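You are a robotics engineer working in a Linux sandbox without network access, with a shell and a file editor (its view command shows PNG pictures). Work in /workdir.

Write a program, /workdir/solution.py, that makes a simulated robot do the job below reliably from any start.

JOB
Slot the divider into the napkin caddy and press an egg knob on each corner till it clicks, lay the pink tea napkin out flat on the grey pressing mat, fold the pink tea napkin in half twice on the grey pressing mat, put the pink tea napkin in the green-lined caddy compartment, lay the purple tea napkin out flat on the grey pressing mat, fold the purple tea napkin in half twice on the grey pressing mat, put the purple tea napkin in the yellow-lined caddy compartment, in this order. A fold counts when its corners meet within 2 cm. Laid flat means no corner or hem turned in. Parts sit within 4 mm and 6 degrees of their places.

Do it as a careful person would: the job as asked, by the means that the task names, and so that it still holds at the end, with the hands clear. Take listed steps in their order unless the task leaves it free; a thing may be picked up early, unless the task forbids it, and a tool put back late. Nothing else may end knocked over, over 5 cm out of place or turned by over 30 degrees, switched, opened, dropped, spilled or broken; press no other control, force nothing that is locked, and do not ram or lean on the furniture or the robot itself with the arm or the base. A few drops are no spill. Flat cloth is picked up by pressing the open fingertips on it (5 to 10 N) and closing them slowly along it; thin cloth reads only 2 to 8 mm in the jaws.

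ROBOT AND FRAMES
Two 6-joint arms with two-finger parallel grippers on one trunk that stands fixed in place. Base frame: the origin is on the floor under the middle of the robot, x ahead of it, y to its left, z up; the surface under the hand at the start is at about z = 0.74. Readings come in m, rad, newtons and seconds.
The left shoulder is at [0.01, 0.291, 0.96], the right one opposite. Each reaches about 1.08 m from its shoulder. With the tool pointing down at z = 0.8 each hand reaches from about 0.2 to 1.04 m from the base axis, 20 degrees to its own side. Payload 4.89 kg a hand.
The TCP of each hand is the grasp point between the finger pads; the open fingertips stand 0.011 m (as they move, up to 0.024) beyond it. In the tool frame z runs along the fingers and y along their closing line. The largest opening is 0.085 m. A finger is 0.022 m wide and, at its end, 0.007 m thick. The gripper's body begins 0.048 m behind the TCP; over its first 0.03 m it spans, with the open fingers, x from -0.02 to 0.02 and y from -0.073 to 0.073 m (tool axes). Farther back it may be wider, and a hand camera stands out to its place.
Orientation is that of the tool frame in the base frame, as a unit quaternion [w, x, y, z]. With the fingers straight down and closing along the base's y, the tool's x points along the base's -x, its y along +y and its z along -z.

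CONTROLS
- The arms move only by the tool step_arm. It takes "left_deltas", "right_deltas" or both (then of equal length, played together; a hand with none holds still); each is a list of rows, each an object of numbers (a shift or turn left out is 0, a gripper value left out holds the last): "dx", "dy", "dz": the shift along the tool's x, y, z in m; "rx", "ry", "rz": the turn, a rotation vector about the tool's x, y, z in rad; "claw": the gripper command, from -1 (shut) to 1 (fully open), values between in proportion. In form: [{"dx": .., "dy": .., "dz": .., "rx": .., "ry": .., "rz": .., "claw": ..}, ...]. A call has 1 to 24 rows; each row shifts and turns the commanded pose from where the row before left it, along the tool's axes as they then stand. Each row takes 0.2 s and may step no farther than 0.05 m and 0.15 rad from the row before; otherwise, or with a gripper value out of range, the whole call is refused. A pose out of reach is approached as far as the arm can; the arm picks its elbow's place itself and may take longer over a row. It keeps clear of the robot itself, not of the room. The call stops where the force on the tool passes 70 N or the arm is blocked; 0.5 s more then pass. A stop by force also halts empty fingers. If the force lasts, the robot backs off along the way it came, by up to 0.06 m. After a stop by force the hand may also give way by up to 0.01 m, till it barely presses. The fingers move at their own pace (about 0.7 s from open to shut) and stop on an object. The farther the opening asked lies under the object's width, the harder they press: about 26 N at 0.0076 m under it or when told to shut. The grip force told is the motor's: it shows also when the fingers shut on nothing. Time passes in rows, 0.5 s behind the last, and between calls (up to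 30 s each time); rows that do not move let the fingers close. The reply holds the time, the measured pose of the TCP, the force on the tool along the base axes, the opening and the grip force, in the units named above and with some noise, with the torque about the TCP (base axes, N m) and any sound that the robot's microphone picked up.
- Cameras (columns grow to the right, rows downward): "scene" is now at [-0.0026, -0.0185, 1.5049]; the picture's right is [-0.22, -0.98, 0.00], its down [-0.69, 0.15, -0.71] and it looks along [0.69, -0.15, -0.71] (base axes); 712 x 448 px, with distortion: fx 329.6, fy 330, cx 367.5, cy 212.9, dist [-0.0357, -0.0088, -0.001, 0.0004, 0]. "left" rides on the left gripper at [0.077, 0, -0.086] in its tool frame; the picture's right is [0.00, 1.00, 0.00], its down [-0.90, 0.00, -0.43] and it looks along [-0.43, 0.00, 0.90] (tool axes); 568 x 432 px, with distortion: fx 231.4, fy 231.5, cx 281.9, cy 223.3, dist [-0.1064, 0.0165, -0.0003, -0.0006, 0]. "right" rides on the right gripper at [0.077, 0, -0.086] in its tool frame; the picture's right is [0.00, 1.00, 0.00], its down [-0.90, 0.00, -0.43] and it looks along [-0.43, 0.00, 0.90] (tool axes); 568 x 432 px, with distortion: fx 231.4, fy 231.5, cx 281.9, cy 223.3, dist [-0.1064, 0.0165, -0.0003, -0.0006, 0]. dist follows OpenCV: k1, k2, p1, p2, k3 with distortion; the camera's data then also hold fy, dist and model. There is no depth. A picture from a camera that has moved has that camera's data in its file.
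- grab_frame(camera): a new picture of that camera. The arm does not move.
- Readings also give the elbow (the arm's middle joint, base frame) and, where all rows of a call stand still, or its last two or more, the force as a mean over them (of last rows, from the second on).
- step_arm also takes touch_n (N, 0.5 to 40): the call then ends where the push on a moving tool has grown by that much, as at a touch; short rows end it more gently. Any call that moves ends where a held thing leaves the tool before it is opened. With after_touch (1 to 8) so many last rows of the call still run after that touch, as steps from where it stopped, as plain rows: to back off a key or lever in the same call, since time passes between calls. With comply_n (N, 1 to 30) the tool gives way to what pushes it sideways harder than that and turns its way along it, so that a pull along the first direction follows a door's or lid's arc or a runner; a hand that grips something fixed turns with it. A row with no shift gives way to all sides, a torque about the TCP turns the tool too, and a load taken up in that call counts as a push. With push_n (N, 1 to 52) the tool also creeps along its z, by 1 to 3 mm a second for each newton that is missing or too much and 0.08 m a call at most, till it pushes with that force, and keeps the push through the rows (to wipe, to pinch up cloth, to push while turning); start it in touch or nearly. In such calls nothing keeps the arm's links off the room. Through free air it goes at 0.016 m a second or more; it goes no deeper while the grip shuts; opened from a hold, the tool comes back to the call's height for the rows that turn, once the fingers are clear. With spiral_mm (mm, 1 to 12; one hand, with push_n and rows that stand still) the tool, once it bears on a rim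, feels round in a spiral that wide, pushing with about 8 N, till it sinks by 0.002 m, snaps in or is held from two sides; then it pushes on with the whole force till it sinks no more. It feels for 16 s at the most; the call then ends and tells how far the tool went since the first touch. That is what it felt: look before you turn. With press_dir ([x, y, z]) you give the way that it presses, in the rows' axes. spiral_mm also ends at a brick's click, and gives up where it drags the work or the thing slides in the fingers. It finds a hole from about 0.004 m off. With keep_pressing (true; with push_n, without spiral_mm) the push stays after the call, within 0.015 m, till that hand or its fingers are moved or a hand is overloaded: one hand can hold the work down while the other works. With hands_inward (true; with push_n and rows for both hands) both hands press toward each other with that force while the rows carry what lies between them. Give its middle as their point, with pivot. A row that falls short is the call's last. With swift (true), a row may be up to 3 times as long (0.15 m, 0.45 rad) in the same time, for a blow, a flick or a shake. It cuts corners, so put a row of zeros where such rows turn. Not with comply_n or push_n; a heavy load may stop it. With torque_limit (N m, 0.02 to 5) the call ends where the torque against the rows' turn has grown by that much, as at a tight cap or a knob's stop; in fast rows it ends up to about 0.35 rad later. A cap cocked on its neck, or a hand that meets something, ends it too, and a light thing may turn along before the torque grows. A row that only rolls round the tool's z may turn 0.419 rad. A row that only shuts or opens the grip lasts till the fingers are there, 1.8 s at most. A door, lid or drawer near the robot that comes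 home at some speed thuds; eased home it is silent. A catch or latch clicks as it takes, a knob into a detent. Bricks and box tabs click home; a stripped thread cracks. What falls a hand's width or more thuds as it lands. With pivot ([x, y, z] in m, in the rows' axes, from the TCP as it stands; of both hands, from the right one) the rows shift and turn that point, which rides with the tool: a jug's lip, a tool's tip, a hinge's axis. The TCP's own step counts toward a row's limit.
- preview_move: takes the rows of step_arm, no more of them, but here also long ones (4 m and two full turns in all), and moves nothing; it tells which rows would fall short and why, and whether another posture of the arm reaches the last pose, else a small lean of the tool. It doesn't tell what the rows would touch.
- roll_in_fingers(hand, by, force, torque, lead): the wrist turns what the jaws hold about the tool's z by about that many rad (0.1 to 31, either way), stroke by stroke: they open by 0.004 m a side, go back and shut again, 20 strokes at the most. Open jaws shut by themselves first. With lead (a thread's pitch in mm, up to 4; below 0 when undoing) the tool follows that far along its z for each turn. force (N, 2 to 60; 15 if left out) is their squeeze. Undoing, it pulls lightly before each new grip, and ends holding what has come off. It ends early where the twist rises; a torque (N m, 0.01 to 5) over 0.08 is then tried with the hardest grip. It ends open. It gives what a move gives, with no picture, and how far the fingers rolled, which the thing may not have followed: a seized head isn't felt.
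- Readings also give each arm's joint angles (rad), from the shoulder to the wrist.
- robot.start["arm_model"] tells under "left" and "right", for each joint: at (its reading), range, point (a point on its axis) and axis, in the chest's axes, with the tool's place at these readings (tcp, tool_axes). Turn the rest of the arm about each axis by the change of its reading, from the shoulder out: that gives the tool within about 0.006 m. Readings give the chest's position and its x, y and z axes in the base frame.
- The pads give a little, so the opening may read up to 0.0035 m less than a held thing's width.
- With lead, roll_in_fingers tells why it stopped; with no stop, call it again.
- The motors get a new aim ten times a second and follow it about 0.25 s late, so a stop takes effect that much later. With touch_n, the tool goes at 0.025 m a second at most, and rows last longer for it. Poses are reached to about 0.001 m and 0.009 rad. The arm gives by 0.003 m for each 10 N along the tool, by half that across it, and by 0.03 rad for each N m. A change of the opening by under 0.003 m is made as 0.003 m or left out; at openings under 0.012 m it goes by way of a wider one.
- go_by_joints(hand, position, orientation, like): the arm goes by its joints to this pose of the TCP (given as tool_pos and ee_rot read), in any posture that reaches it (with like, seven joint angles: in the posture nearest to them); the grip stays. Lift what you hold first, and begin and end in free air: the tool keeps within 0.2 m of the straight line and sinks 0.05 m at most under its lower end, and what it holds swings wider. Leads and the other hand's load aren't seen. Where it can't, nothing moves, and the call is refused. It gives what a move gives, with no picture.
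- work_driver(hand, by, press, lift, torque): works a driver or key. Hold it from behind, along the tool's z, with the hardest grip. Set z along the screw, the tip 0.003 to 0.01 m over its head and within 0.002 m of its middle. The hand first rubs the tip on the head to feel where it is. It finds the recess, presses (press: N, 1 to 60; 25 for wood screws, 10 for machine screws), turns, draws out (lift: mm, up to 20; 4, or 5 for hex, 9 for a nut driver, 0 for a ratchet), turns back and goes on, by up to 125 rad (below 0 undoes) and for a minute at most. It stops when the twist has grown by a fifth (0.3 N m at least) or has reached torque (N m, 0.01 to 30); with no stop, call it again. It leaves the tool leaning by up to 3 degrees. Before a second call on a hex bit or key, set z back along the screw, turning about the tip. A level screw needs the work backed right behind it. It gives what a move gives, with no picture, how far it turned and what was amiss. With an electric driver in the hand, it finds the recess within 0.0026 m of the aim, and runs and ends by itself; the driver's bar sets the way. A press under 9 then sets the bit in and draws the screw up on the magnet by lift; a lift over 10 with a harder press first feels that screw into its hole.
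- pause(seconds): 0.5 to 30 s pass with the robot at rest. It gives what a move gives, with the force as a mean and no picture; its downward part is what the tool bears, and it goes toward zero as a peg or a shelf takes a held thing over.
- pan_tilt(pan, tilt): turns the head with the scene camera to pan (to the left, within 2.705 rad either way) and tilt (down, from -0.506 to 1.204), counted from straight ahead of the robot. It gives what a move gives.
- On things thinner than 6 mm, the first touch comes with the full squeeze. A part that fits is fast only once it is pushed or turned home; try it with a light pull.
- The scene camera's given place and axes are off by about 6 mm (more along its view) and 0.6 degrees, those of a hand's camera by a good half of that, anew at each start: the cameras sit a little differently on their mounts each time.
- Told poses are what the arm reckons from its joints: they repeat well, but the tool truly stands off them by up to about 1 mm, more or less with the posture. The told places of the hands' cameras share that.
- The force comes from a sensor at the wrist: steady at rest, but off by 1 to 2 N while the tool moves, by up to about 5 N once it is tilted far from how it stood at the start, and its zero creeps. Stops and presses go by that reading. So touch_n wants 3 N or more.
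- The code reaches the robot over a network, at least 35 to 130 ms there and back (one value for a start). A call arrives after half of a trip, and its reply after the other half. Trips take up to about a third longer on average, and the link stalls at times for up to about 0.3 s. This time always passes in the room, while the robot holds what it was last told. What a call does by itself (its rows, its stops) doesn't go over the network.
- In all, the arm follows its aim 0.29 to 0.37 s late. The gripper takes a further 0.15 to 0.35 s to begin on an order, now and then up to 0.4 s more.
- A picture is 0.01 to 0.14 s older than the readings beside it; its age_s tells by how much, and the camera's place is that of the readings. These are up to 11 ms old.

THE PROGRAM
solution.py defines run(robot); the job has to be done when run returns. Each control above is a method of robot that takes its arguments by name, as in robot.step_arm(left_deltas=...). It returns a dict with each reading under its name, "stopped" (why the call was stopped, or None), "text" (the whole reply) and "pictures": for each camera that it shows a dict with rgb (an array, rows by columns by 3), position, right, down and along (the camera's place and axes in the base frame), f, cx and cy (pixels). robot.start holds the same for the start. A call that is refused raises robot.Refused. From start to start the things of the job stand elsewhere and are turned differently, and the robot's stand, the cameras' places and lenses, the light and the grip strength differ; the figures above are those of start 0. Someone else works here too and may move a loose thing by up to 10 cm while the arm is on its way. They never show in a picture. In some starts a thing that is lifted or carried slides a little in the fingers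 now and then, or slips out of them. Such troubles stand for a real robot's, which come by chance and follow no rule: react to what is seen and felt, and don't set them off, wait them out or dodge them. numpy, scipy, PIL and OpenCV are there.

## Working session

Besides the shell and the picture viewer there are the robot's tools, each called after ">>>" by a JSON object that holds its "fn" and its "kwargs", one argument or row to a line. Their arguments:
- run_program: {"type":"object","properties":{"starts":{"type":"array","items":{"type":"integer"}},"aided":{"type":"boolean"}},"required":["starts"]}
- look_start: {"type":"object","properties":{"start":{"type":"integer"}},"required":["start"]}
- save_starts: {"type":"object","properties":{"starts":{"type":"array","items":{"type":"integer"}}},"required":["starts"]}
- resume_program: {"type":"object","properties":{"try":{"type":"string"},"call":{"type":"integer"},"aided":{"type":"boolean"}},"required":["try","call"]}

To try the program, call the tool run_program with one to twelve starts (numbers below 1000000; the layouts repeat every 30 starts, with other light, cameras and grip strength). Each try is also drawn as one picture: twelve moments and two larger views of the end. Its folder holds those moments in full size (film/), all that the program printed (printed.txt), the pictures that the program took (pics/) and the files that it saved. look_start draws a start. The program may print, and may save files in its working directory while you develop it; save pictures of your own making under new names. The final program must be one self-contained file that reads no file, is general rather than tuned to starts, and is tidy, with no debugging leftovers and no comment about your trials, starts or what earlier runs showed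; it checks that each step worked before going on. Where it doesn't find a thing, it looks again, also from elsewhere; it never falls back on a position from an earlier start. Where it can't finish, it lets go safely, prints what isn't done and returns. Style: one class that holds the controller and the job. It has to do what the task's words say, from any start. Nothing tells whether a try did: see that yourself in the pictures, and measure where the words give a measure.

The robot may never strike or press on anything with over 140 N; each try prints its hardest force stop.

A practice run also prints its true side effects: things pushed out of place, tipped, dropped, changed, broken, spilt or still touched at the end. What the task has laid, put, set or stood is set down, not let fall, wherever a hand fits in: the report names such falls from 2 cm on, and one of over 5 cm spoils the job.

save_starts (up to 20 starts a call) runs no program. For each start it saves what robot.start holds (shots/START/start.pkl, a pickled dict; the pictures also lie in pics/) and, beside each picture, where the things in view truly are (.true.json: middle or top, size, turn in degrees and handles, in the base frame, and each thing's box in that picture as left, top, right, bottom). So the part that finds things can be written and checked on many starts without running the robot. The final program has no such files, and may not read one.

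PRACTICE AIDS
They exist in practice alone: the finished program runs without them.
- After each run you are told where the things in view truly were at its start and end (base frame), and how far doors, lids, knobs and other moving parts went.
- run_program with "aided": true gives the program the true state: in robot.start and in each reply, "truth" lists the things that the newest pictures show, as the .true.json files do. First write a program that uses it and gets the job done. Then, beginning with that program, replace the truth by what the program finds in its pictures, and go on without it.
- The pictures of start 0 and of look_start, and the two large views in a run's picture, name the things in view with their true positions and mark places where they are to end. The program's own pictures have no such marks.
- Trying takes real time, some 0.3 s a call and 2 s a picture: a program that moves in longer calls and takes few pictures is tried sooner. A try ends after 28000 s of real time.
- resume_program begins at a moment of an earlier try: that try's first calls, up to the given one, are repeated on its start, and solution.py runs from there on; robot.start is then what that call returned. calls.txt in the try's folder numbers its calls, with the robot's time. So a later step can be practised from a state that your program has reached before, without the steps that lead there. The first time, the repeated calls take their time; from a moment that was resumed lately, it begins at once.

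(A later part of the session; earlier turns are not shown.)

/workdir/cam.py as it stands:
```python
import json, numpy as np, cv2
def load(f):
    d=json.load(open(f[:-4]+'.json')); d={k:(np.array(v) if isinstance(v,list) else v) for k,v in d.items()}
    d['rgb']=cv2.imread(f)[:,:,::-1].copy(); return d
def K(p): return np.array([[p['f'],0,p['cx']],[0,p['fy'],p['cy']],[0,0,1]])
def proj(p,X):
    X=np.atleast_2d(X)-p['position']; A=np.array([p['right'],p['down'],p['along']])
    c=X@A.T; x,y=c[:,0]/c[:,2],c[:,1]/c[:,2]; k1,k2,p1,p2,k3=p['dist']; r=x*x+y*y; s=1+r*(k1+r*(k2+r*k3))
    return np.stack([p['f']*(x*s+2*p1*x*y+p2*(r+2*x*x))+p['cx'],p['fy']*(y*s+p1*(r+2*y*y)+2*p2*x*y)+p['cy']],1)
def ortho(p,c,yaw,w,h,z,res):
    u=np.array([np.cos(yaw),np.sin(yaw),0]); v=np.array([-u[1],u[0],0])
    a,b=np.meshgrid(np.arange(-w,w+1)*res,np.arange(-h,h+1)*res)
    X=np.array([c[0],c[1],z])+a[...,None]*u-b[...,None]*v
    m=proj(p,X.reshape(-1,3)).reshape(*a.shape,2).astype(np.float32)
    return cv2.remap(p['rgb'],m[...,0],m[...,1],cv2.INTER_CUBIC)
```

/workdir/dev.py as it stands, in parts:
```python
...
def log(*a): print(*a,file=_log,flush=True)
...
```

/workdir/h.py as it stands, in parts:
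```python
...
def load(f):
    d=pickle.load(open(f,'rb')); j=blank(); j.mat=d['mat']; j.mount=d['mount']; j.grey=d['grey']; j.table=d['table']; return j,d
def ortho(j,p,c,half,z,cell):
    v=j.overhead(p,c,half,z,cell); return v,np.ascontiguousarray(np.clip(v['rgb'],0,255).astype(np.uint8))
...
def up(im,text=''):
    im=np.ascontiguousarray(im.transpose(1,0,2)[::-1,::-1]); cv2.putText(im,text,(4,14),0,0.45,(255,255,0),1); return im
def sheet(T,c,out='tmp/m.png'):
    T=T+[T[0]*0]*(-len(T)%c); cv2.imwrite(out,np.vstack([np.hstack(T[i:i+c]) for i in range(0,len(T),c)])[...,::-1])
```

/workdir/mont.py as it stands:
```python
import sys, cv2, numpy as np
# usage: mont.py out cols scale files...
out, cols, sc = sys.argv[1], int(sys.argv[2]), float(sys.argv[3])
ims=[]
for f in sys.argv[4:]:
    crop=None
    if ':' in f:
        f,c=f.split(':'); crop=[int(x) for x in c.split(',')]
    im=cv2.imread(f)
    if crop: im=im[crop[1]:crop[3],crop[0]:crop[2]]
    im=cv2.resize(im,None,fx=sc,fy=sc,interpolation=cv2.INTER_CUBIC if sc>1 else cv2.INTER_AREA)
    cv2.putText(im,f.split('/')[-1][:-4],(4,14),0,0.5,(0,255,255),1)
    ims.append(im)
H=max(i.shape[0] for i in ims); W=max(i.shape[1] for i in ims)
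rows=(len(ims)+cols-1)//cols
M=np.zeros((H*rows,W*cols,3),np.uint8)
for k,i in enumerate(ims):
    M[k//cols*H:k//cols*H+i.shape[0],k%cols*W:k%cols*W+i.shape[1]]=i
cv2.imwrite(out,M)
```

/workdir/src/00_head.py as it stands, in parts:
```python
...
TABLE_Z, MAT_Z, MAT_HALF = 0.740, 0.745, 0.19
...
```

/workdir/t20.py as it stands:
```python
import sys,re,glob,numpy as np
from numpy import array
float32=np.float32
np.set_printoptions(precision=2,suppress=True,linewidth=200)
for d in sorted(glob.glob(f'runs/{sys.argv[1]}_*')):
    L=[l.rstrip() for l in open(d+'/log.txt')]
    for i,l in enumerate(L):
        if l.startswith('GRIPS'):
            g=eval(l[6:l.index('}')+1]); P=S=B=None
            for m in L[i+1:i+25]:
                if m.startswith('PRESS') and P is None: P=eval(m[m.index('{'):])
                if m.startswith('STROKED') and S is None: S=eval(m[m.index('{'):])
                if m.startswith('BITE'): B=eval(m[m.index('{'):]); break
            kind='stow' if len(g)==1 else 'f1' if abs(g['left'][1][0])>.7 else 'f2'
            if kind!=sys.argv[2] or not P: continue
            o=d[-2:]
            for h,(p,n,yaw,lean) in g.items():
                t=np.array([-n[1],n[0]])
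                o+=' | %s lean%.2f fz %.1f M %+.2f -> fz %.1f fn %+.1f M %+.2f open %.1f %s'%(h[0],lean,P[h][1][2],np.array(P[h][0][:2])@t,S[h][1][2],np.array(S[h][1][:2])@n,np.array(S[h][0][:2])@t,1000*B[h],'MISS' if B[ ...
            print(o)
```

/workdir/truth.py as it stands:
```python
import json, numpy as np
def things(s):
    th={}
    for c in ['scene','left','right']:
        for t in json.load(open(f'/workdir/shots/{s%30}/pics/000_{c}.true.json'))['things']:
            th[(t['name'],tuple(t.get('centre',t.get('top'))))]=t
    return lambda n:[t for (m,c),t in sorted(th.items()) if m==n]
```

View /workdir/tmp/m1.png

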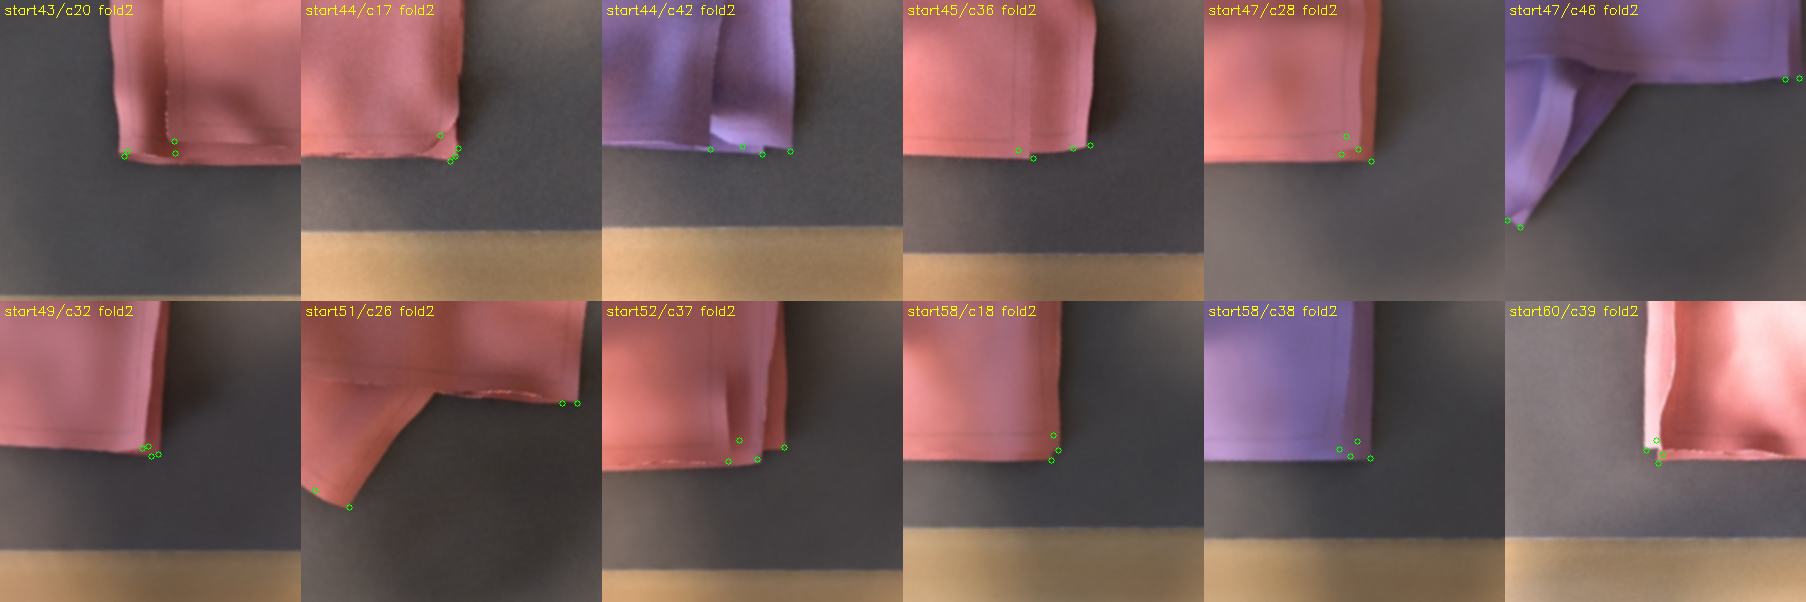

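View /workdir/tmp/m2.png

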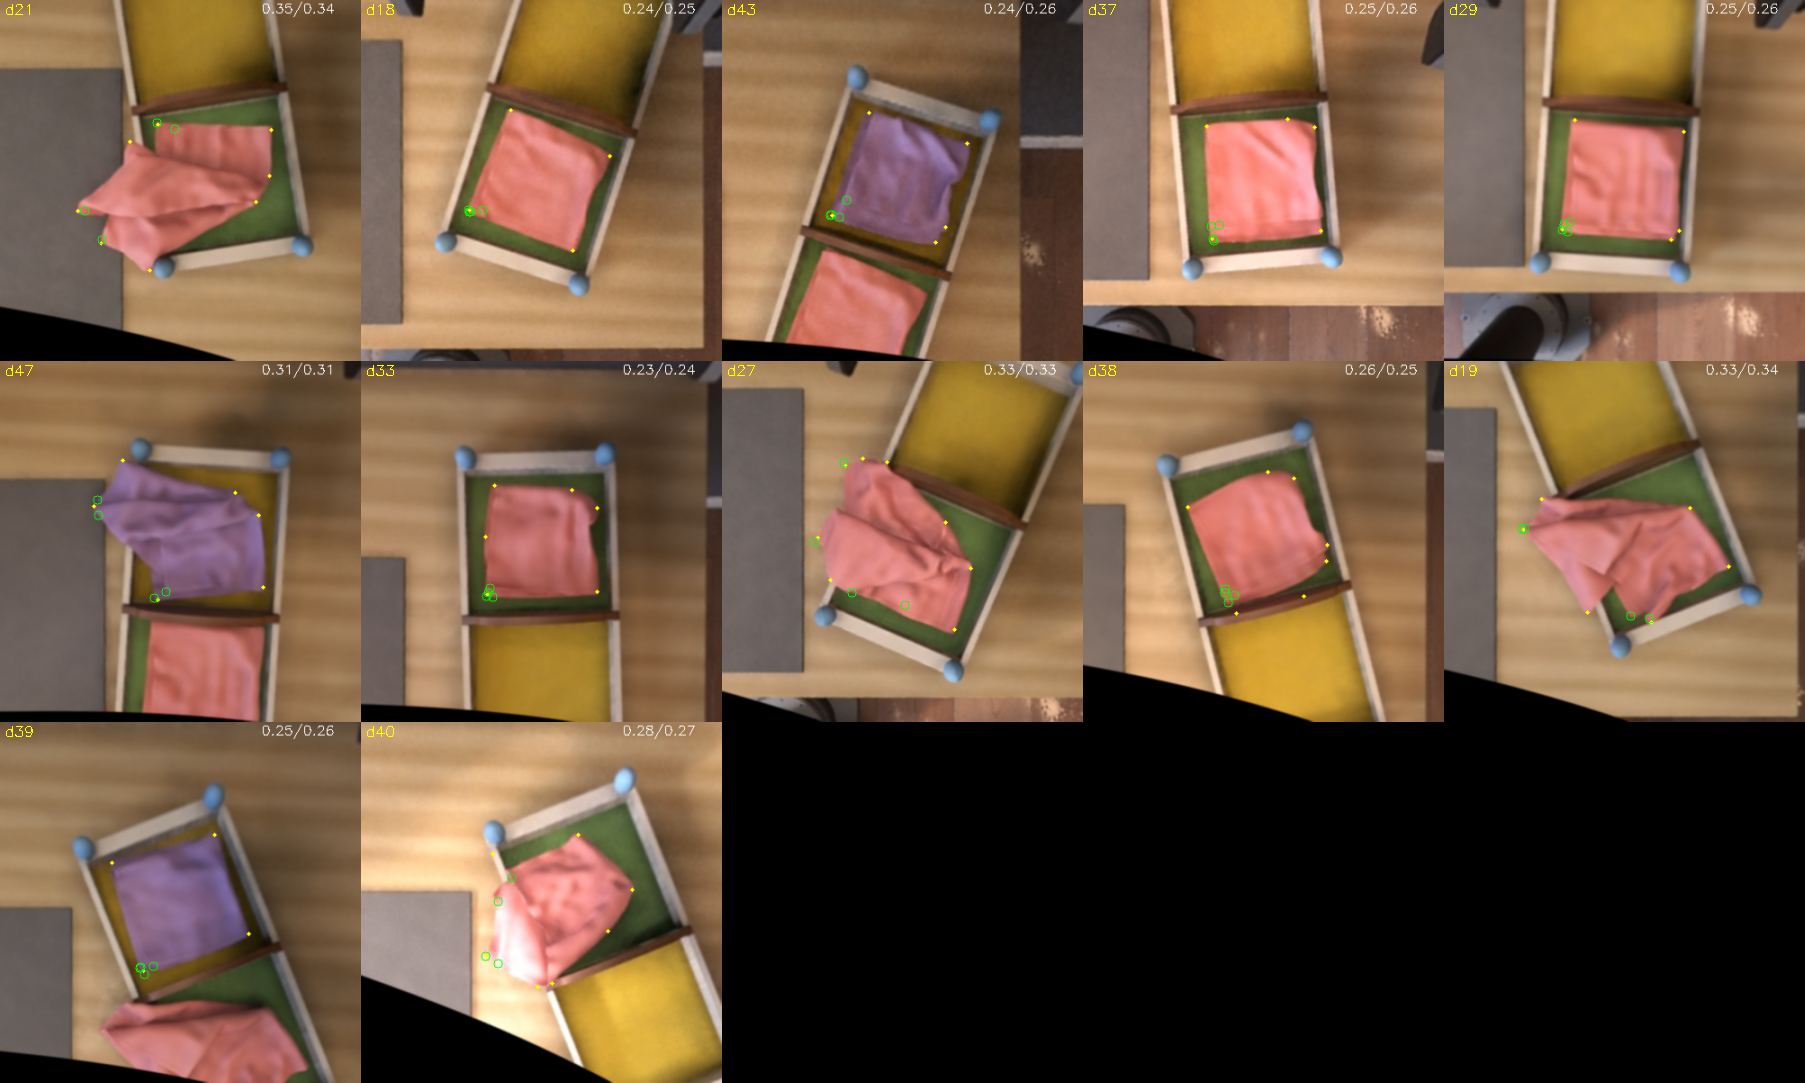

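```bash
cd /workdir && for d in runs/047_*; do grep "^DRAW.*'fold[12]', False" $d/log.txt | awk -v d=$d '{printf "%s/d%02d.png\n", d, $2}'; done > tmp/l.txt; cat tmp/l.txt | tr '\n' ' '; python3 mont.py tmp/m2.png 5 0.9 $(cat tmp/l.txt); python3 t20.py 047 f1; python3 t20.py 047 f2; grep -h "^OFFS half" runs/047_*/log.txt | cut -c1-100
```

```text
runs/047_start45/d14.png runs/047_start45/d17.png runs/047_start45/d44.png runs/047_start46/d21.png runs/047_start46/d41.png runs/047_start49/d06.png runs/047_start49/d47.png runs/047_start51/d33.png runs/047_start51/d43.png runs/047_start52/d16.png runs/047_start52/d56.png runs/047_start60/d08.png 43 | l lean0.00 fz 10.0 M -0.06 -> fz 7.9 fn +1.8 M -0.04 open 1.2      | r lean0.00 fz 8.0 M -0.14 -> fz 6.6 fn +0.7 M -0.08 open 2.1     
44 | l lean0.00 fz 10.9 M -0.16 -> fz 9.7 fn -0.2 M -0.01 open 1.4      | r lean0.00 fz 9.7 M -0.04 -> fz 8.7 fn +2.4 M +0.03 open 2.2     
44 | l lean0.00 fz 8.2 M -0.13 -> fz 8.3 fn +2.0 M -0.11 open 1.4      | r lean0.00 fz 10.5 M -0.15 -> fz 9.9 fn +0.9 M -0.03 open 2.2     
45 | l lean0.00 fz 10.9 M -0.12 -> fz 10.0 fn +2.7 M -0.12 open 1.5      | r lean0.00 fz 9.2 M -0.14 -> fz 9.1 fn +2.3 M -0.09 open 1.5     
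45 | l lean0.00 fz 10.1 M -0.12 -> fz 9.9 fn -0.2 M -0.05 open 0.0 MISS | r lean0.00 fz 9.7 M -0.11 -> fz 8.9 fn -0.1 M -0.07 open 1.5     
45 | l lean0.00 fz 9.3 M -0.23 -> fz 8.8 fn +1.6 M -0.15 open 1.5      | r lean0.00 fz 10.2 M -0.12 -> fz 8.4 fn +1.6 M -0.11 open 1.5     
45 | l lean0.00 fz 9.8 M -0.10 -> fz 8.9 fn -0.3 M -0.04 open 1.5      | r lean0.00 fz 9.0 M -0.24 -> fz 8.9 fn +2.5 M -0.15 open 0.0 MISS
45 | l lean0.00 fz 10.5 M +0.03 -> fz 9.9 fn +2.5 M +0.04 open 1.5      | r lean0.00 fz 8.0 M -0.09 -> fz 8.5 fn +2.2 M -0.10 open 0.0 MISS
46 | l lean0.00 fz 10.2 M -0.04 -> fz 9.4 fn -0.8 M +0.07 open 2.1      | r lean0.00 fz 10.1 M -0.09 -> fz 8.8 fn -1.0 M +0.06 open 2.1     
46 | l lean0.00 fz 10.5 M -0.13 -> fz 7.3 fn +1.1 M -0.07 open 2.1      | r lean0.00 fz 9.9 M -0.10 -> fz 7.5 fn +0.4 M -0.01 open 2.1     
47 | l lean0.00 fz 9.0 M -0.15 -> fz 8.9 fn +1.3 M -0.14 open 2.1      | r lean0.00 fz 10.0 M -0.25 -> fz 3.8 fn -1.6 M -0.14 open 2.3     
47 | l lean0.00 fz 10.8 M -0.15 -> fz 3.6 fn -0.2 M -0.06 open 1.6      | r lean0.00 fz 11.3 M -0.17 -> fz 8.5 fn +1.1 M -0.17 open 2.1     
49 | l lean0.00 fz 11.6 M -0.04 -> fz 10.9 fn +1.0 M -0.12 open 1.6      | r lean0.00 fz 10.9 M +0.02 -> fz 11.1 fn +4.3 M -0.02 open 0.0 MISS
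49 | l lean0.00 fz 9.3 M -0.03 -> fz 8.2 fn +0.0 M +0.04 open 1.6      | r lean0.00 fz 9.3 M +0.08 -> fz 8.3 fn +0.3 M +0.10 open 1.6     
49 | l lean0.00 fz 11.9 M -0.11 -> fz 11.8 fn +2.8 M -0.07 open 1.6      | r lean0.00 fz 9.0 M +0.04 -> fz 8.7 fn +1.9 M +0.06 open 1.6     
51 | l lean0.00 fz 10.3 M -0.11 -> fz 8.4 fn -0.7 M +0.01 open 1.6      | r lean0.00 fz 9.8 M -0.16 -> fz 10.5 fn -0.1 M -0.05 open 1.6     
51 | l lean0.00 fz 12.4 M -0.07 -> fz 8.1 fn -1.4 M +0.08 open 0.0 MISS | r lean0.00 fz 9.7 M -0.27 -> fz 9.0 fn -1.6 M -0.11 open 1.6     
51 | l lean0.00 fz 11.1 M +0.02 -> fz 10.8 fn +2.3 M -0.03 open 1.2      | r lean0.00 fz 10.2 M -0.20 -> fz 9.6 fn +0.9 M -0.24 open 2.0     
52 | l lean0.00 fz 10.7 M -0.24 -> fz 7.7 fn -1.7 M -0.13 open 1.3      | r lean0.00 fz 11.3 M -0.17 -> fz 6.6 fn +1.7 M -0.07 open 2.0     
52 | l lean0.00 fz 10.3 M -0.26 -> fz 8.7 fn +1.2 M -0.25 open 2.0      | r lean0.00 fz 11.7 M -0.12 -> fz 8.4 fn +0.0 M +0.10 open 2.3     
52 | l lean0.00 fz 10.8 M -0.32 -> fz 7.5 fn +1.0 M -0.08 open 2.0      | r lean0.00 fz 11.8 M -0.20 -> fz 7.4 fn +0.3 M -0.14 open 1.7     
58 | l lean0.00 fz 9.2 M +0.01 -> fz 9.1 fn -0.9 M -0.00 open 2.0      | r lean0.00 fz 9.7 M -0.07 -> fz 9.5 fn +1.3 M -0.05 open 2.0     
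58 | l lean0.00 fz 8.7 M -0.16 -> fz 8.4 fn +0.9 M -0.07 open 2.0      | r lean0.00 fz 8.5 M -0.13 -> fz 7.3 fn -1.6 M -0.04 open 2.0     
60 | l lean0.00 fz 8.0 M -0.05 -> fz 7.8 fn -0.3 M +0.06 open 2.1      | r lean0.00 fz 10.4 M +0.03 -> fz 7.5 fn -1.5 M +0.04 open 0.9 MISS
60 | l lean0.00 fz 8.4 M +0.03 -> fz 7.9 fn -0.1 M +0.06 open 1.5      | r lean0.00 fz 10.4 M -0.16 -> fz 10.4 fn +2.3 M -0.11 open 1.5     
43 | l lean0.27 fz 8.2 M -0.05 -> fz 7.5 fn -2.1 M -0.01 open 2.8      | r lean-0.27 fz 9.1 M -0.00 -> fz 9.4 fn -0.9 M +0.14 open 2.8     
44 | l lean0.27 fz 9.6 M +0.03 -> fz 9.9 fn -0.0 M +0.09 open 2.2      | r lean0.27 fz 9.9 M +0.04 -> fz 8.9 fn +2.7 M -0.00 open 4.0     
44 | l lean0.27 fz 12.3 M -0.07 -> fz 11.0 fn +2.9 M -0.12 open 2.2      | r lean0.27 fz 7.9 M +0.04 -> fz 6.9 fn -0.4 M -0.00 open 1.4     
45 | l lean0.27 fz 8.5 M -0.02 -> fz 8.6 fn +1.1 M -0.05 open 2.5      | r lean0.27 fz 13.4 M -0.11 -> fz 9.2 fn -2.5 M -0.05 open 0.0 MISS
45 | l lean0.27 fz 8.1 M -0.12 -> fz 8.3 fn -2.0 M +0.05 open 1.5      | r lean0.27 fz 11.0 M -0.11 -> fz 17.4 fn -3.3 M +0.01 open 1.9     
46 | l lean0.27 fz 8.1 M -0.03 -> fz 6.3 fn -2.0 M +0.04 open 0.0 MISS | r lean0.27 fz 7.5 M -0.05 -> fz 1.9 fn +0.4 M +0.00 open 1.6     
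46 | l lean0.27 fz 8.2 M -0.03 -> fz 7.4 fn -0.6 M -0.06 open 0.0 MISS | r lean0.27 fz 8.6 M -0.06 -> fz 7.5 fn -1.4 M -0.05 open 2.1     
47 | l lean0.27 fz 8.9 M -0.04 -> fz 7.7 fn -1.2 M +0.15 open 1.6      | r lean0.27 fz 9.3 M +0.02 -> fz 3.3 fn +0.1 M -0.09 open 3.1     
47 | l lean0.27 fz 8.4 M +0.04 -> fz 9.8 fn +3.9 M -0.13 open 2.9      | r lean0.27 fz 10.6 M +0.07 -> fz 10.3 fn -0.9 M -0.03 open 2.3     
49 | l lean0.27 fz 12.2 M -0.32 -> fz 12.9 fn +0.8 M -0.17 open 1.6      | r lean0.27 fz 8.2 M -0.16 -> fz 7.3 fn -2.9 M -0.05 open 3.6     
49 | l lean0.27 fz 9.3 M -0.11 -> fz 9.1 fn +0.9 M -0.13 open 1.6      | r lean0.27 fz 9.1 M -0.19 -> fz 6.6 fn -0.8 M -0.10 open 0.0 MISS
51 | l lean0.27 fz 9.2 M +0.02 -> fz 8.6 fn -3.5 M +0.12 open 2.0      | r lean0.27 fz 8.7 M -0.21 -> fz 7.3 fn -1.4 M -0.21 open 1.6     
52 | l lean0.27 fz 7.9 M -0.00 -> fz 6.9 fn -1.6 M +0.08 open 1.7      | r lean0.27 fz 6.9 M +0.01 -> fz 5.2 fn +1.5 M +0.08 open 0.3 MISS
52 | l lean0.27 fz 8.8 M -0.17 -> fz 9.4 fn +0.7 M -0.08 open 1.7      | r lean0.27 fz 5.1 M +0.14 -> fz 8.0 fn -0.1 M +0.08 open 1.7     
52 | l lean0.27 fz 5.2 M +0.09 -> fz 7.5 fn +1.4 M -0.01 open 1.7      | r lean0.27 fz 6.7 M +0.07 -> fz 3.5 fn +0.1 M +0.11 open 0.3 MISS
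58 | l lean0.27 fz 8.9 M -0.09 -> fz 7.1 fn +0.5 M -0.07 open 3.6      | r lean0.27 fz 8.9 M +0.04 -> fz 7.8 fn -1.5 M +0.04 open 2.4     
58 | l lean0.27 fz 6.8 M -0.13 -> fz 7.6 fn +0.3 M -0.11 open 2.0      | r lean0.27 fz 8.1 M +0.01 -> fz 8.1 fn -1.3 M -0.02 open 1.6     
60 | l lean0.27 fz 8.3 M +0.15 -> fz 7.9 fn -2.0 M -0.02 open 2.4      | r lean-0.27 fz 12.1 M -0.17 -> fz 12.0 fn +0.5 M -0.03 open 2.7     
OFFS half [[8.0, 0.0, 3.0], [10.0, 3.0, 6.0]] {'tilt': 0.0, 'sweep': 1, 'nudge': 2.0}
OFFS half [[11.0, -7.0, 1.0], [8.0, 7.0, 15.0]] {'tilt': 0.45, 'sweep': 0, 'nudge': 2.0}
OFFS half [[9.0, 0.0, 13.0], [10.0, -1.0, 8.0]] {'tilt': 0.0, 'sweep': 1, 'nudge': 2.0}
OFFS half [[6.0, 2.0, -10.0], [11.0, 2.0, 4.0]] {'tilt': 0.45, 'sweep': 0, 'nudge': 4.0}
OFFS half [[9.0, 2.0, -7.0], [6.0, -2.0, -4.0]] {'tilt': 0.0, 'sweep': 0, 'nudge': 4.0}
OFFS half [[6.0, -2.0, 2.0], [6.0, -1.0, -4.0]] {'tilt': 0.0, 'sweep': 1, 'nudge': 4.0}
OFFS half [[7.0, -3.0, 11.0], [7.0, -1.0, 12.0]] {'tilt': 0.45, 'sweep': 0, 'nudge': 2.0}
OFFS half [[11.0, -5.0, 5.0], [8.0, -2.0, 0.0]] {'tilt': 0.45, 'sweep': 0, 'nudge': 2.0}
OFFS half [[8.0, -3.0, 0.0], [5.0, 2.0, 7.0]] {'tilt': 0.45, 'sweep': 0, 'nudge': 2.0}
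OFFS half [[10.0, -7.0, 11.0], [8.0, -3.0, -7.0]] {'tilt': 0.0, 'sweep': 0, 'nudge': 4.0}
OFFS half [[11.0, -3.0, -7.0], [8.0, 2.0, 16.0]] {'tilt': 0.45, 'sweep': 0, 'nudge': 4.0}
OFFS half [[8.0, -2.0, 3.0], [7.0, 3.0, 2.0]] {'tilt': 0.0, 'sweep': 1, 'nudge': 2.0}
OFFS half [[10.0, -7.0, 16.0], [8.0, 1.0, 7.0]] {'tilt': 0.0, 'sweep': 1, 'nudge': 4.0}
OFFS half [[5.0, 1.0, -7.0], [12.0, 2.0, 4.0]] {'tilt': 0.0, 'sweep': 0, 'nudge': 4.0}
OFFS half [[11.0, 5.0, 6.0], [10.0, 0.0, 0.0]] {'tilt': 0.0, 'sweep': 1, 'nudge': 4.0}
OFFS half [[7.0, -1.0, 2.0], [9.0, 3.0, -3.0]] {'tilt': 0.0, 'sweep': 1, 'nudge': 4.0}
OFFS half [[8.0, -7.0, 6.0], [8.0, 6.0, 9.0]] {'tilt': 0.0, 'sweep': 0, 'nudge': 4.0}
OFFS half [[9.0, -2.0, 11.0], [8.0, 1.0, 10.0]] {'tilt': 0.0, 'sweep': 0, 'nudge': 4.0}
```

View /workdir/tmp/m2.png

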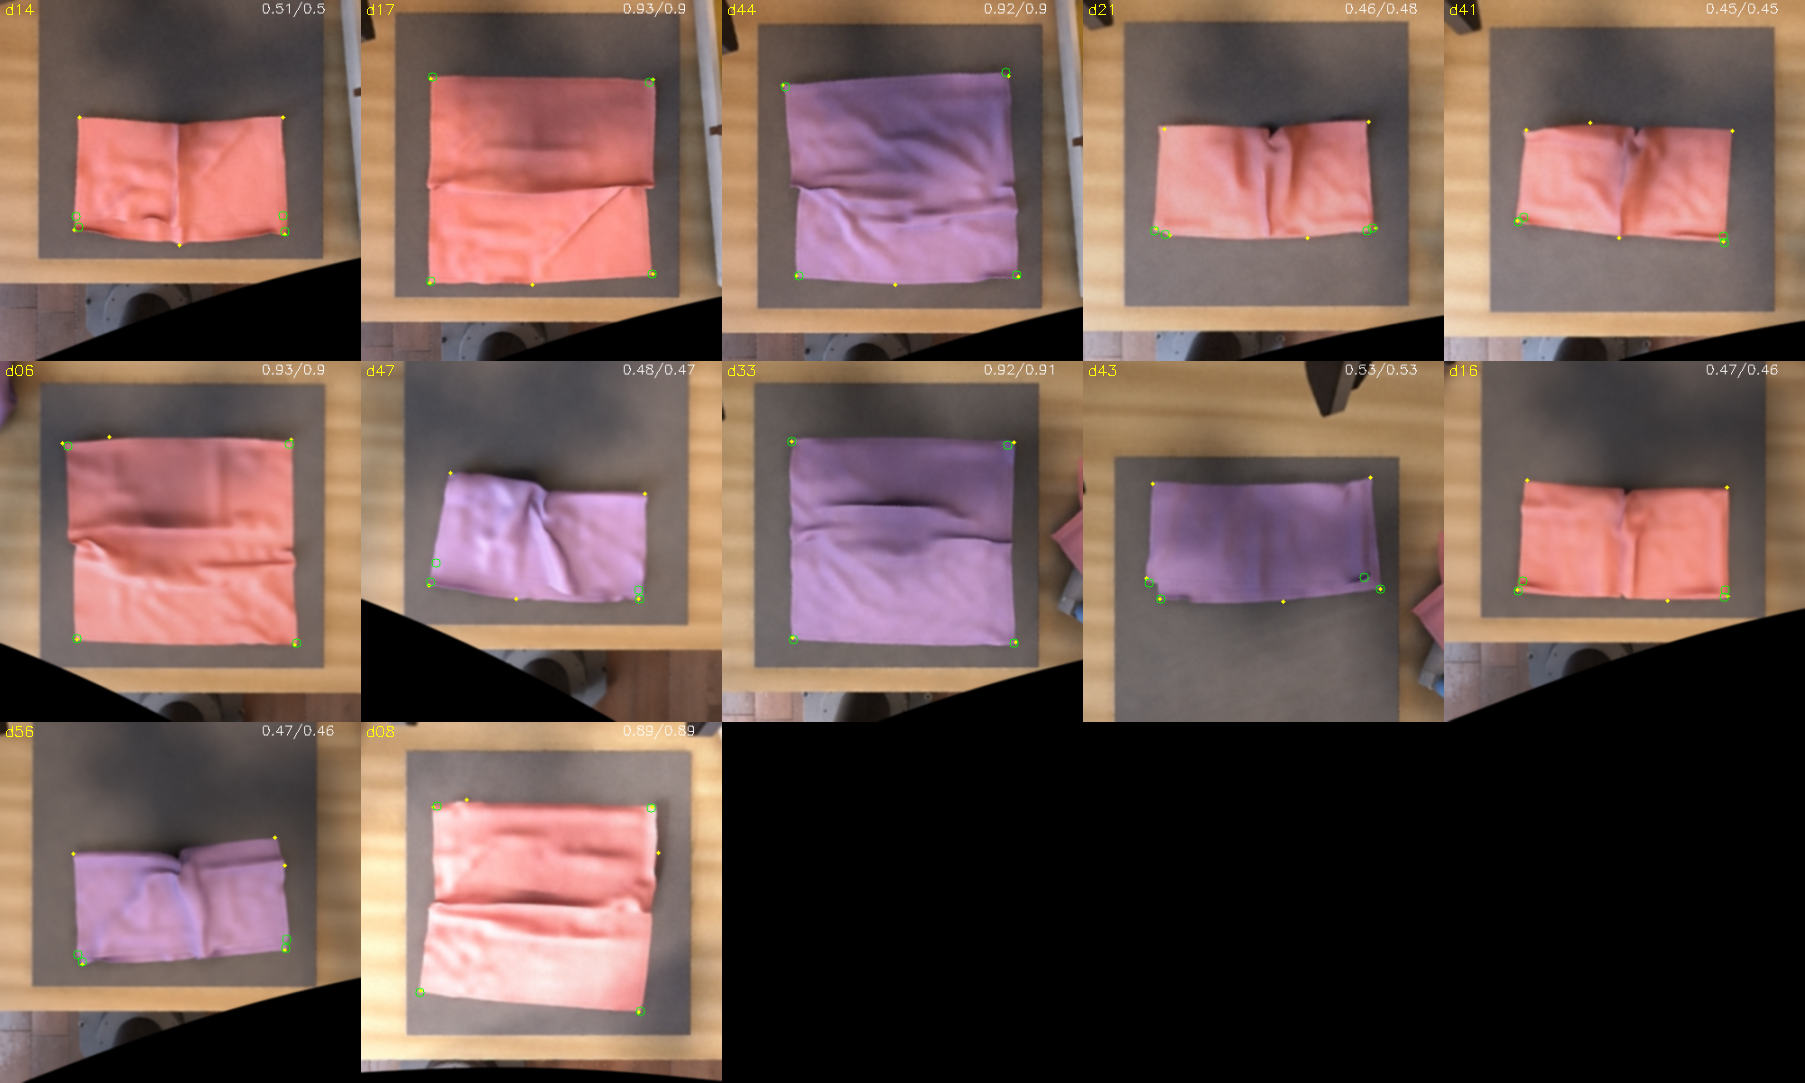

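```bash
cd /workdir && cat > t23.py <<'E'
import sys,re,glob,numpy as np
for d in sorted(glob.glob(f'runs/{sys.argv[1]}_*')):
    o=None
    for l in open(d+'/log.txt'):
        if l.startswith('TRUE'):
            tag=l.split()[1]; C=np.array(eval(l[l.index('[['):l.index(']]')+2]))
            if tag=='flat':
                if o: print(o)
                top=np.argsort(C[:,0])[:2]; b=np.argsort(C[:,0])[2:]; top=top[np.argsort(-C[top,1])]; b=b[np.argsort(-C[b,1])]; o=d[-2:]
            if tag in('flat','fold1','half','fold2','final'):
                o+=' | %s z t%2d %2d b%2d %2d'%(tag,*np.round(1000*(C[[*top,*b],2]-.745)))
                if tag in('fold1','half'): o+=' d'+str(np.round(1000*(C[top]-C[b])[:,:2]).astype(int).tolist()).replace(' ','')
    if o: print(o)
E
python3 t23.py 047
```

```text
43 | flat z t 1  4 b13 11 | fold1 z t 4  5 b 1  3 d[[24,6],[22,6]] | half z t 4  9 b 1  3 d[[8,0],[10,3]] | fold2 z t 1 10 b 6  6 | final z t 4  7 b 6 21
44 | flat z t 1 12 b 1 15 | fold1 z t 3 12 b 1  1 d[[4,-24],[25,-12]] | half z t 2 16 b 1  1 d[[11,-7],[8,7]] | fold2 z t 4  1 b 3  2 | final z t10  4 b 6  6
44 | flat z t 1  5 b 4 13 | fold1 z t15 11 b 2  1 d[[16,-6],[20,-4]] | half z t14  9 b 1  1 d[[9,0],[10,-1]] | fold2 z t18  1 b 6  5 | final z t20  4 b14 12
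45 | flat z t 1  1 b 1 12 | fold1 z t 1  4 b12  3 d[[17,8],[24,5]] | half z t 2  6 b12  2 d[[6,2],[11,2]] | fold2 z t 1  3 b12  2
45 | flat z t 1  1 b 2 12
45 | flat z t 1 10 b 1  1 | fold1 z t 3 12 b 8 15 d[[16,-2],[18,-6]] | half z t 2 11 b 9 15 d[[9,2],[6,-2]] | fold2 z t 5  1 b 9  1 | final z t11  4 b12  4
45 | flat z t 1 11 b 9  2
45 | flat z t 1  9 b11  1
46 | flat z t 1  1 b 8  1 | fold1 z t 2  9 b 1  9 d[[1,-3],[-2,-2]] | half z t 3  4 b 1  8 d[[6,-2],[6,-1]] | fold2 z t 1  8 b 1  8
46 | flat z t12 12 b 8  1 | fold1 z t13 13 b 3  1 d[[-8,-9],[9,-8]] | half z t14 13 b 3  1 d[[7,-3],[7,-1]] | fold2 z t14 13 b 3  1
47 | flat z t 4  7 b12  9 | fold1 z t 5  9 b 1 11 d[[25,-8],[19,-1]] | half z t 6 11 b 1 11 d[[11,-5],[8,-2]] | fold2 z t13  1 b 1  1 | final z t17  5 b13  7
47 | flat z t 1  6 b 2 11 | fold1 z t 3  8 b 5  1 d[[11,-1],[1,4]] | half z t 4  8 b 4  1 d[[8,-3],[5,2]] | fold2 z t 6  2 b13  4 | final z t 9 15 b10  1
49 | flat z t 1  1 b11 12
49 | flat z t10  5 b 4  1 | fold1 z t10  8 b 1 14 d[[22,-9],[15,-7]] | half z t12  7 b 1 14 d[[10,-7],[8,-3]] | fold2 z t17  1 b 2  1 | final z t22  4 b 8  4
49 | flat z t 1  8 b 1 21 | fold1 z t 2 12 b 8  1 d[[10,-17],[28,-17]] | half z t 2 17 b 9  1 d[[11,-3],[8,2]] | fold2 z t 2 17 b 9  1
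51 | flat z t 1  1 b10  9 | fold1 z t 4  4 b 1  1 d[[-1,-5],[10,2]] | half z t 4  3 b 1  1 d[[8,-2],[7,3]] | fold2 z t 1  1 b 1  2 | final z t 4  9 b-4 -4
51 | flat z t 1  8 b 1 17
51 | flat z t 7 17 b 1  3
52 | flat z t14  2 b13 12 | fold1 z t17  1 b 1  1 d[[8,-17],[20,-8]] | half z t17  8 b 1  1 d[[10,-7],[8,1]] | fold2 z t17  5 b 1  1
52 | flat z t 4 12 b 1  1 | fold1 z t 5 14 b12  7 d[[8,1],[26,3]] | half z t 5 10 b12  6 d[[5,1],[12,2]] | fold2 z t 9  1 b15  2 | final z t13  3 b18  4
52 | flat z t 2  1 b 1  3 | fold1 z t 2  1 b 9  1 d[[22,20],[-5,17]] | half z t 8  1 b 2  1 d[[11,5],[10,0]] | fold2 z t 6  1 b 5  1
58 | flat z t 1  2 b11  1 | fold1 z t 3  5 b 1 11 d[[-2,-8],[21,-6]] | half z t 3  8 b 1 11 d[[7,-1],[9,3]] | fold2 z t 2  1 b 2  1 | final z t28  4 b 5 -4
58 | flat z t 1  8 b 9 10 | fold1 z t 1 12 b 1  3 d[[27,3],[-1,14]] | half z t 7 12 b 1  3 d[[8,-7],[8,6]] | fold2 z t 9  1 b 1  4 | final z t14  4 b 5  9
60 | flat z t 1  1 b 1 11
60 | flat z t 4  5 b10 12 | fold1 z t12  9 b 3  1 d[[-1,-14],[24,-12]] | half z t13 11 b 2  1 d[[9,-2],[8,1]] | fold2 z t 5 17 b 4  4 | final z t35 37 b-3 -2
```

```bash
cd /workdir && cat > t24.py <<'E'
from h import *
T=[]
for f in sorted(glob.glob(f'runs/{sys.argv[1]}_*/c*.pkl')):
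    j,d=load(f)
    if d['tag']!='fold2': continue
    v,im=ortho(j,d['pic'],d['nap']['centre'][:2],.11,MAT_Z+.003,.0006)
    T.append(up(im,f[14:-4]+' top %.0f'%(1000*(d['nap']['top_z']-.745))))
sheet(T,4)
E
python3 t24.py 047; ls runs/047_start58/pics | wc -l; grep -n "fold2\|GRIPS\|hang" runs/047_start58/log.txt | cut -c1-150 | head -12; head -3 runs/047_start58/calls.txt
```

```text
156
206:GRIPS {'left': (array([0.735 , 0.0265]), array([-0.9999, -0.0119]), np.float64(-1.558866639568281), np.int64(0)), 'right': (array([ 0.7382, -0.239
246:GRIPS {'left': (array([ 0.7241, -0.1056]), array([0.0371, 0.9993]), np.float64(-3.1786988849221114), np.float64(0.27)), 'right': (array([ 0.5997, 
265:DRAW 17 pink spread 0.26 (0.26, 0.759, [[0.595, -0.173, 0.747], [0.601, -0.171, 0.746], [0.591, -0.17, 0.746], [0.591, -0.17, 0.747]]) {} ('fold2'
266:TRUE fold2 [[0.595, -0.173, 0.747], [0.601, -0.171, 0.746], [0.591, -0.17, 0.746], [0.591, -0.17, 0.747]] 0.26 0.759 sides 6 10 1 5 diag 5 10
267:FOUR fold2 10 [[-4.0, 1.0, 1.0], [0.0, -2.0, 1.0], [6.0, 0.0, -0.0], [-4.0, 1.0, -0.0]] {'tilt': 0.45, 'sweep': 0, 'nudge': 4.0}
270:GRIPS {'right': (array([ 0.7399, -0.1035]), array([ 0.9993, -0.0366], dtype=float32), 1.5342221493509154, 0.0)} None -1.1555081712342856
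280:TRUE hang [[0.675, -0.403, 0.786], [0.691, -0.443, 0.78], [0.731, -0.247, 0.746], [0.714, -0.241, 0.746]] 0.17 0.928 sides 43 203 18 171 diag 171 
393:GRIPS {'left': (array([0.7212, 0.0149]), array([-0.9979, -0.065 ]), np.float64(-1.505725636161054), np.int64(0)), 'right': (array([ 0.7385, -0.250
431:GRIPS {'left': (array([ 0.724 , -0.1059]), array([-0.0689,  0.9976]), np.float64(-3.072628321068725), np.float64(0.27)), 'right': (array([ 0.6005,
452:DRAW 37 purple spread 0.26 (0.26, 0.764, [[0.603, -0.173, 0.746], [0.597, -0.17, 0.749], [0.596, -0.178, 0.746], [0.6, -0.166, 0.754]]) {} ('fold2
453:TRUE fold2 [[0.603, -0.173, 0.746], [0.597, -0.17, 0.749], [0.596, -0.178, 0.746], [0.6, -0.166, 0.754]] 0.26 0.764 sides 7 9 15 11 diag 9 7
454:FOUR fold2 15 [[-3.0, -6.0, -3.0], [1.0, 6.0, 5.0], [4.0, -1.0, -3.0], [-2.0, 2.0, 0.0]] {'tilt': 0.0, 'sweep': 1, 'nudge': 4.0}
1 2.9 s step_arm
2 3.0 s grab_frame
3 7.7 s step_arm
```

View /workdir/tmp/m.png

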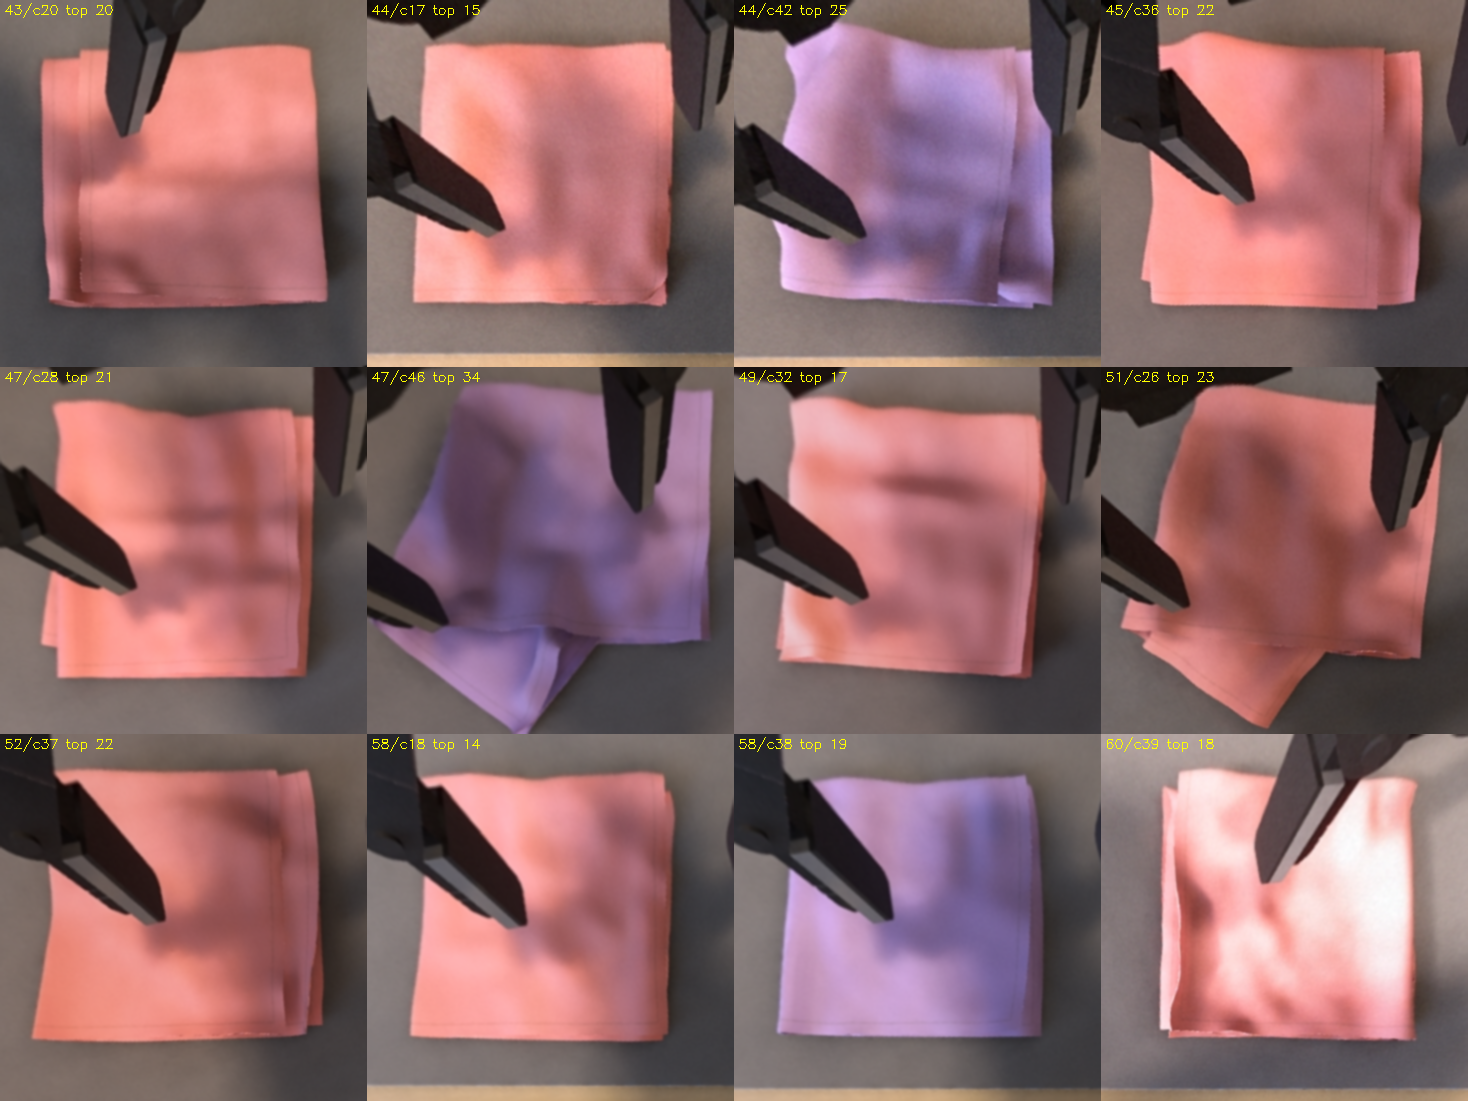

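```bash
cd /workdir && python3 t20.py 047 stow; for s in 43 58 60 44 49; do awk '/^GRIPS \{.right/{c=9} c&&c--' runs/047_start$s/log.txt | cut -c1-150 | grep -v "^PRESS\|^STROKED\|^GRIPS" | head -7; echo; done
```

```text
43 | r lean0.00 fz 13.1 M -0.10 -> fz 8.6 fn +4.6 M -0.00 open 1.6     
44 | r lean0.00 fz 12.9 M -0.16 -> fz 14.0 fn +6.5 M +0.01 open 2.5     
44 | r lean0.00 fz 11.9 M -0.23 -> fz 12.3 fn +5.6 M -0.04 open 2.9     
45 | r lean0.00 fz 12.2 M -0.07 -> fz 14.3 fn +6.7 M +0.04 open 2.5     
47 | r lean0.00 fz 11.5 M +0.07 -> fz 13.2 fn +7.2 M +0.23 open 2.3     
47 | r lean0.00 fz 11.4 M -0.03 -> fz 13.8 fn +10.5 M -0.00 open 1.6     
49 | r lean0.00 fz 13.5 M -0.19 -> fz 12.5 fn +5.2 M -0.05 open 2.3     
51 | r lean0.00 fz 11.5 M -0.10 -> fz 11.8 fn +8.8 M +0.01 open 1.6     
52 | r lean0.00 fz 11.9 M -0.09 -> fz 9.2 fn +3.0 M -0.07 open 2.0     
58 | r lean0.00 fz 11.8 M -0.10 -> fz 12.9 fn +6.8 M +0.02 open 8.8     
58 | r lean0.00 fz 11.2 M -0.11 -> fz 13.1 fn +6.6 M +0.04 open 3.2     
60 | r lean0.00 fz 12.7 M -0.24 -> fz 13.5 fn +6.8 M -0.06 open 1.2     
  . t=643.4/1159 n10 r 0.7597 -0.1593 0.8397 f+0.0-0.3-0.2 o36.1 g0  
  . t=644.9/1160 n4 r 0.7599 -0.1594 0.7719 f+0.4-0.5-0.6 o36.1 g0  
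  . t=646.2/1165 n3 r 0.7609 -0.1592 0.7689 f+0.1-1.6+13.1 o36.8 g3 {'push_n': 10.0} 
  . t=650.0/1186 n15 r 0.7451 -0.1595 0.7703 f+4.6-0.2+8.6 o3.2 g8 {'push_n': 10.0} 
  . t=652.0/1195 n3 r 0.7430 -0.1594 0.7822 f+0.5-0.3-1.0 o1.6 g44  
BITE True (0.036, 0.0, -0.031, 0.003, 10.0) {'right': 0.0016}

  . t=541.3/886 n11 r 0.7291 -0.1029 0.8398 f+0.4-0.1-0.2 o36.0 g0  
  . t=542.8/888 n4 r 0.7296 -0.1030 0.7711 f+0.1+0.1-0.2 o36.0 g0  
  . t=544.0/894 n3 r 0.7301 -0.1028 0.7688 f+0.0-2.0+11.8 o37.2 g2 {'push_n': 10.0} 
  . t=547.7/912 n15 r 0.7159 -0.1021 0.7700 f+6.7-1.8+12.9 o9.2 g30  
  . t=549.0/917 n3 r 0.7123 -0.1022 0.7807 f+0.6+0.1-0.5 o8.8 g29  
BITE True (0.036, 0.0, -0.031, 0.003, 10.0) {'right': 0.0088}
  . t=922.9/1658 n14 r 0.7336 -0.1030 0.8399 f-0.3-0.5-0.3 o36.0 g0  

  . t=1340.2/2106 n11 r 0.6913 -0.3053 0.8392 f-0.4+0.0-0.9 o36.0 g0  
  . t=1341.7/2107 n4 r 0.6913 -0.3053 0.7716 f+0.1+0.2-0.7 o36.0 g0  
  . t=1343.0/2111 n3 r 0.6920 -0.3054 0.7695 f+0.9+1.3+12.7 o36.9 g2 {'push_n': 10.0} 
  . t=1346.8/2123 n15 r 0.6775 -0.3053 0.7712 f+6.8+0.0+13.5 o2.1 g8  
  . t=1348.1/2127 n3 r 0.6740 -0.3054 0.7817 f+0.0+0.2-1.0 o1.2 g7  
BITE True (0.036, 0.0, -0.031, 0.003, 10.0) {'right': 0.0012}

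  . t=555.8/898 n11 r 0.6829 0.0472 0.8395 f+0.3+0.3+0.3 o36.0 g0  
  . t=557.3/901 n4 r 0.6828 0.0468 0.7712 f-0.2+0.2+0.2 o36.0 g0  
  . t=558.6/908 n3 r 0.6836 0.0470 0.7683 f+0.2-1.4+12.9 o37.1 g2 {'push_n': 10.0} 
  . t=562.4/934 n15 r 0.6689 0.0470 0.7699 f+6.4+1.4+14.0 o2.5 g28  
  . t=563.7/942 n3 r 0.6656 0.0459 0.7799 f+0.0+0.8+0.1 o2.5 g28  
BITE True (0.036, 0.0, -0.031, 0.003, 10.0) {'right': 0.0025}
  . t=1203.5/2122 n11 r 0.6805 0.0399 0.8395 f-0.5+0.4+0.2 o36.0 g0  

  . t=1018.3/1705 n11 r 0.6427 -0.0007 0.8408 f-0.6+0.0-0.3 o35.9 g0  
  . t=1019.9/1707 n4 r 0.6430 -0.0008 0.7725 f-0.6+0.2+0.1 o35.9 g0  
  . t=1021.2/1712 n3 r 0.6433 -0.0010 0.7691 f-1.7-1.9+13.5 o36.9 g2 {'push_n': 10.0} 
  . t=1025.0/1737 n15 r 0.6290 -0.0002 0.7706 f+5.2+1.5+12.5 o2.9 g41  
  . t=1026.4/1744 n3 r 0.6250 -0.0003 0.7811 f-0.7+0.0-0.5 o2.3 g41  
BITE True (0.036, 0.0, -0.031, 0.003, 10.0) {'right': 0.0023}
```

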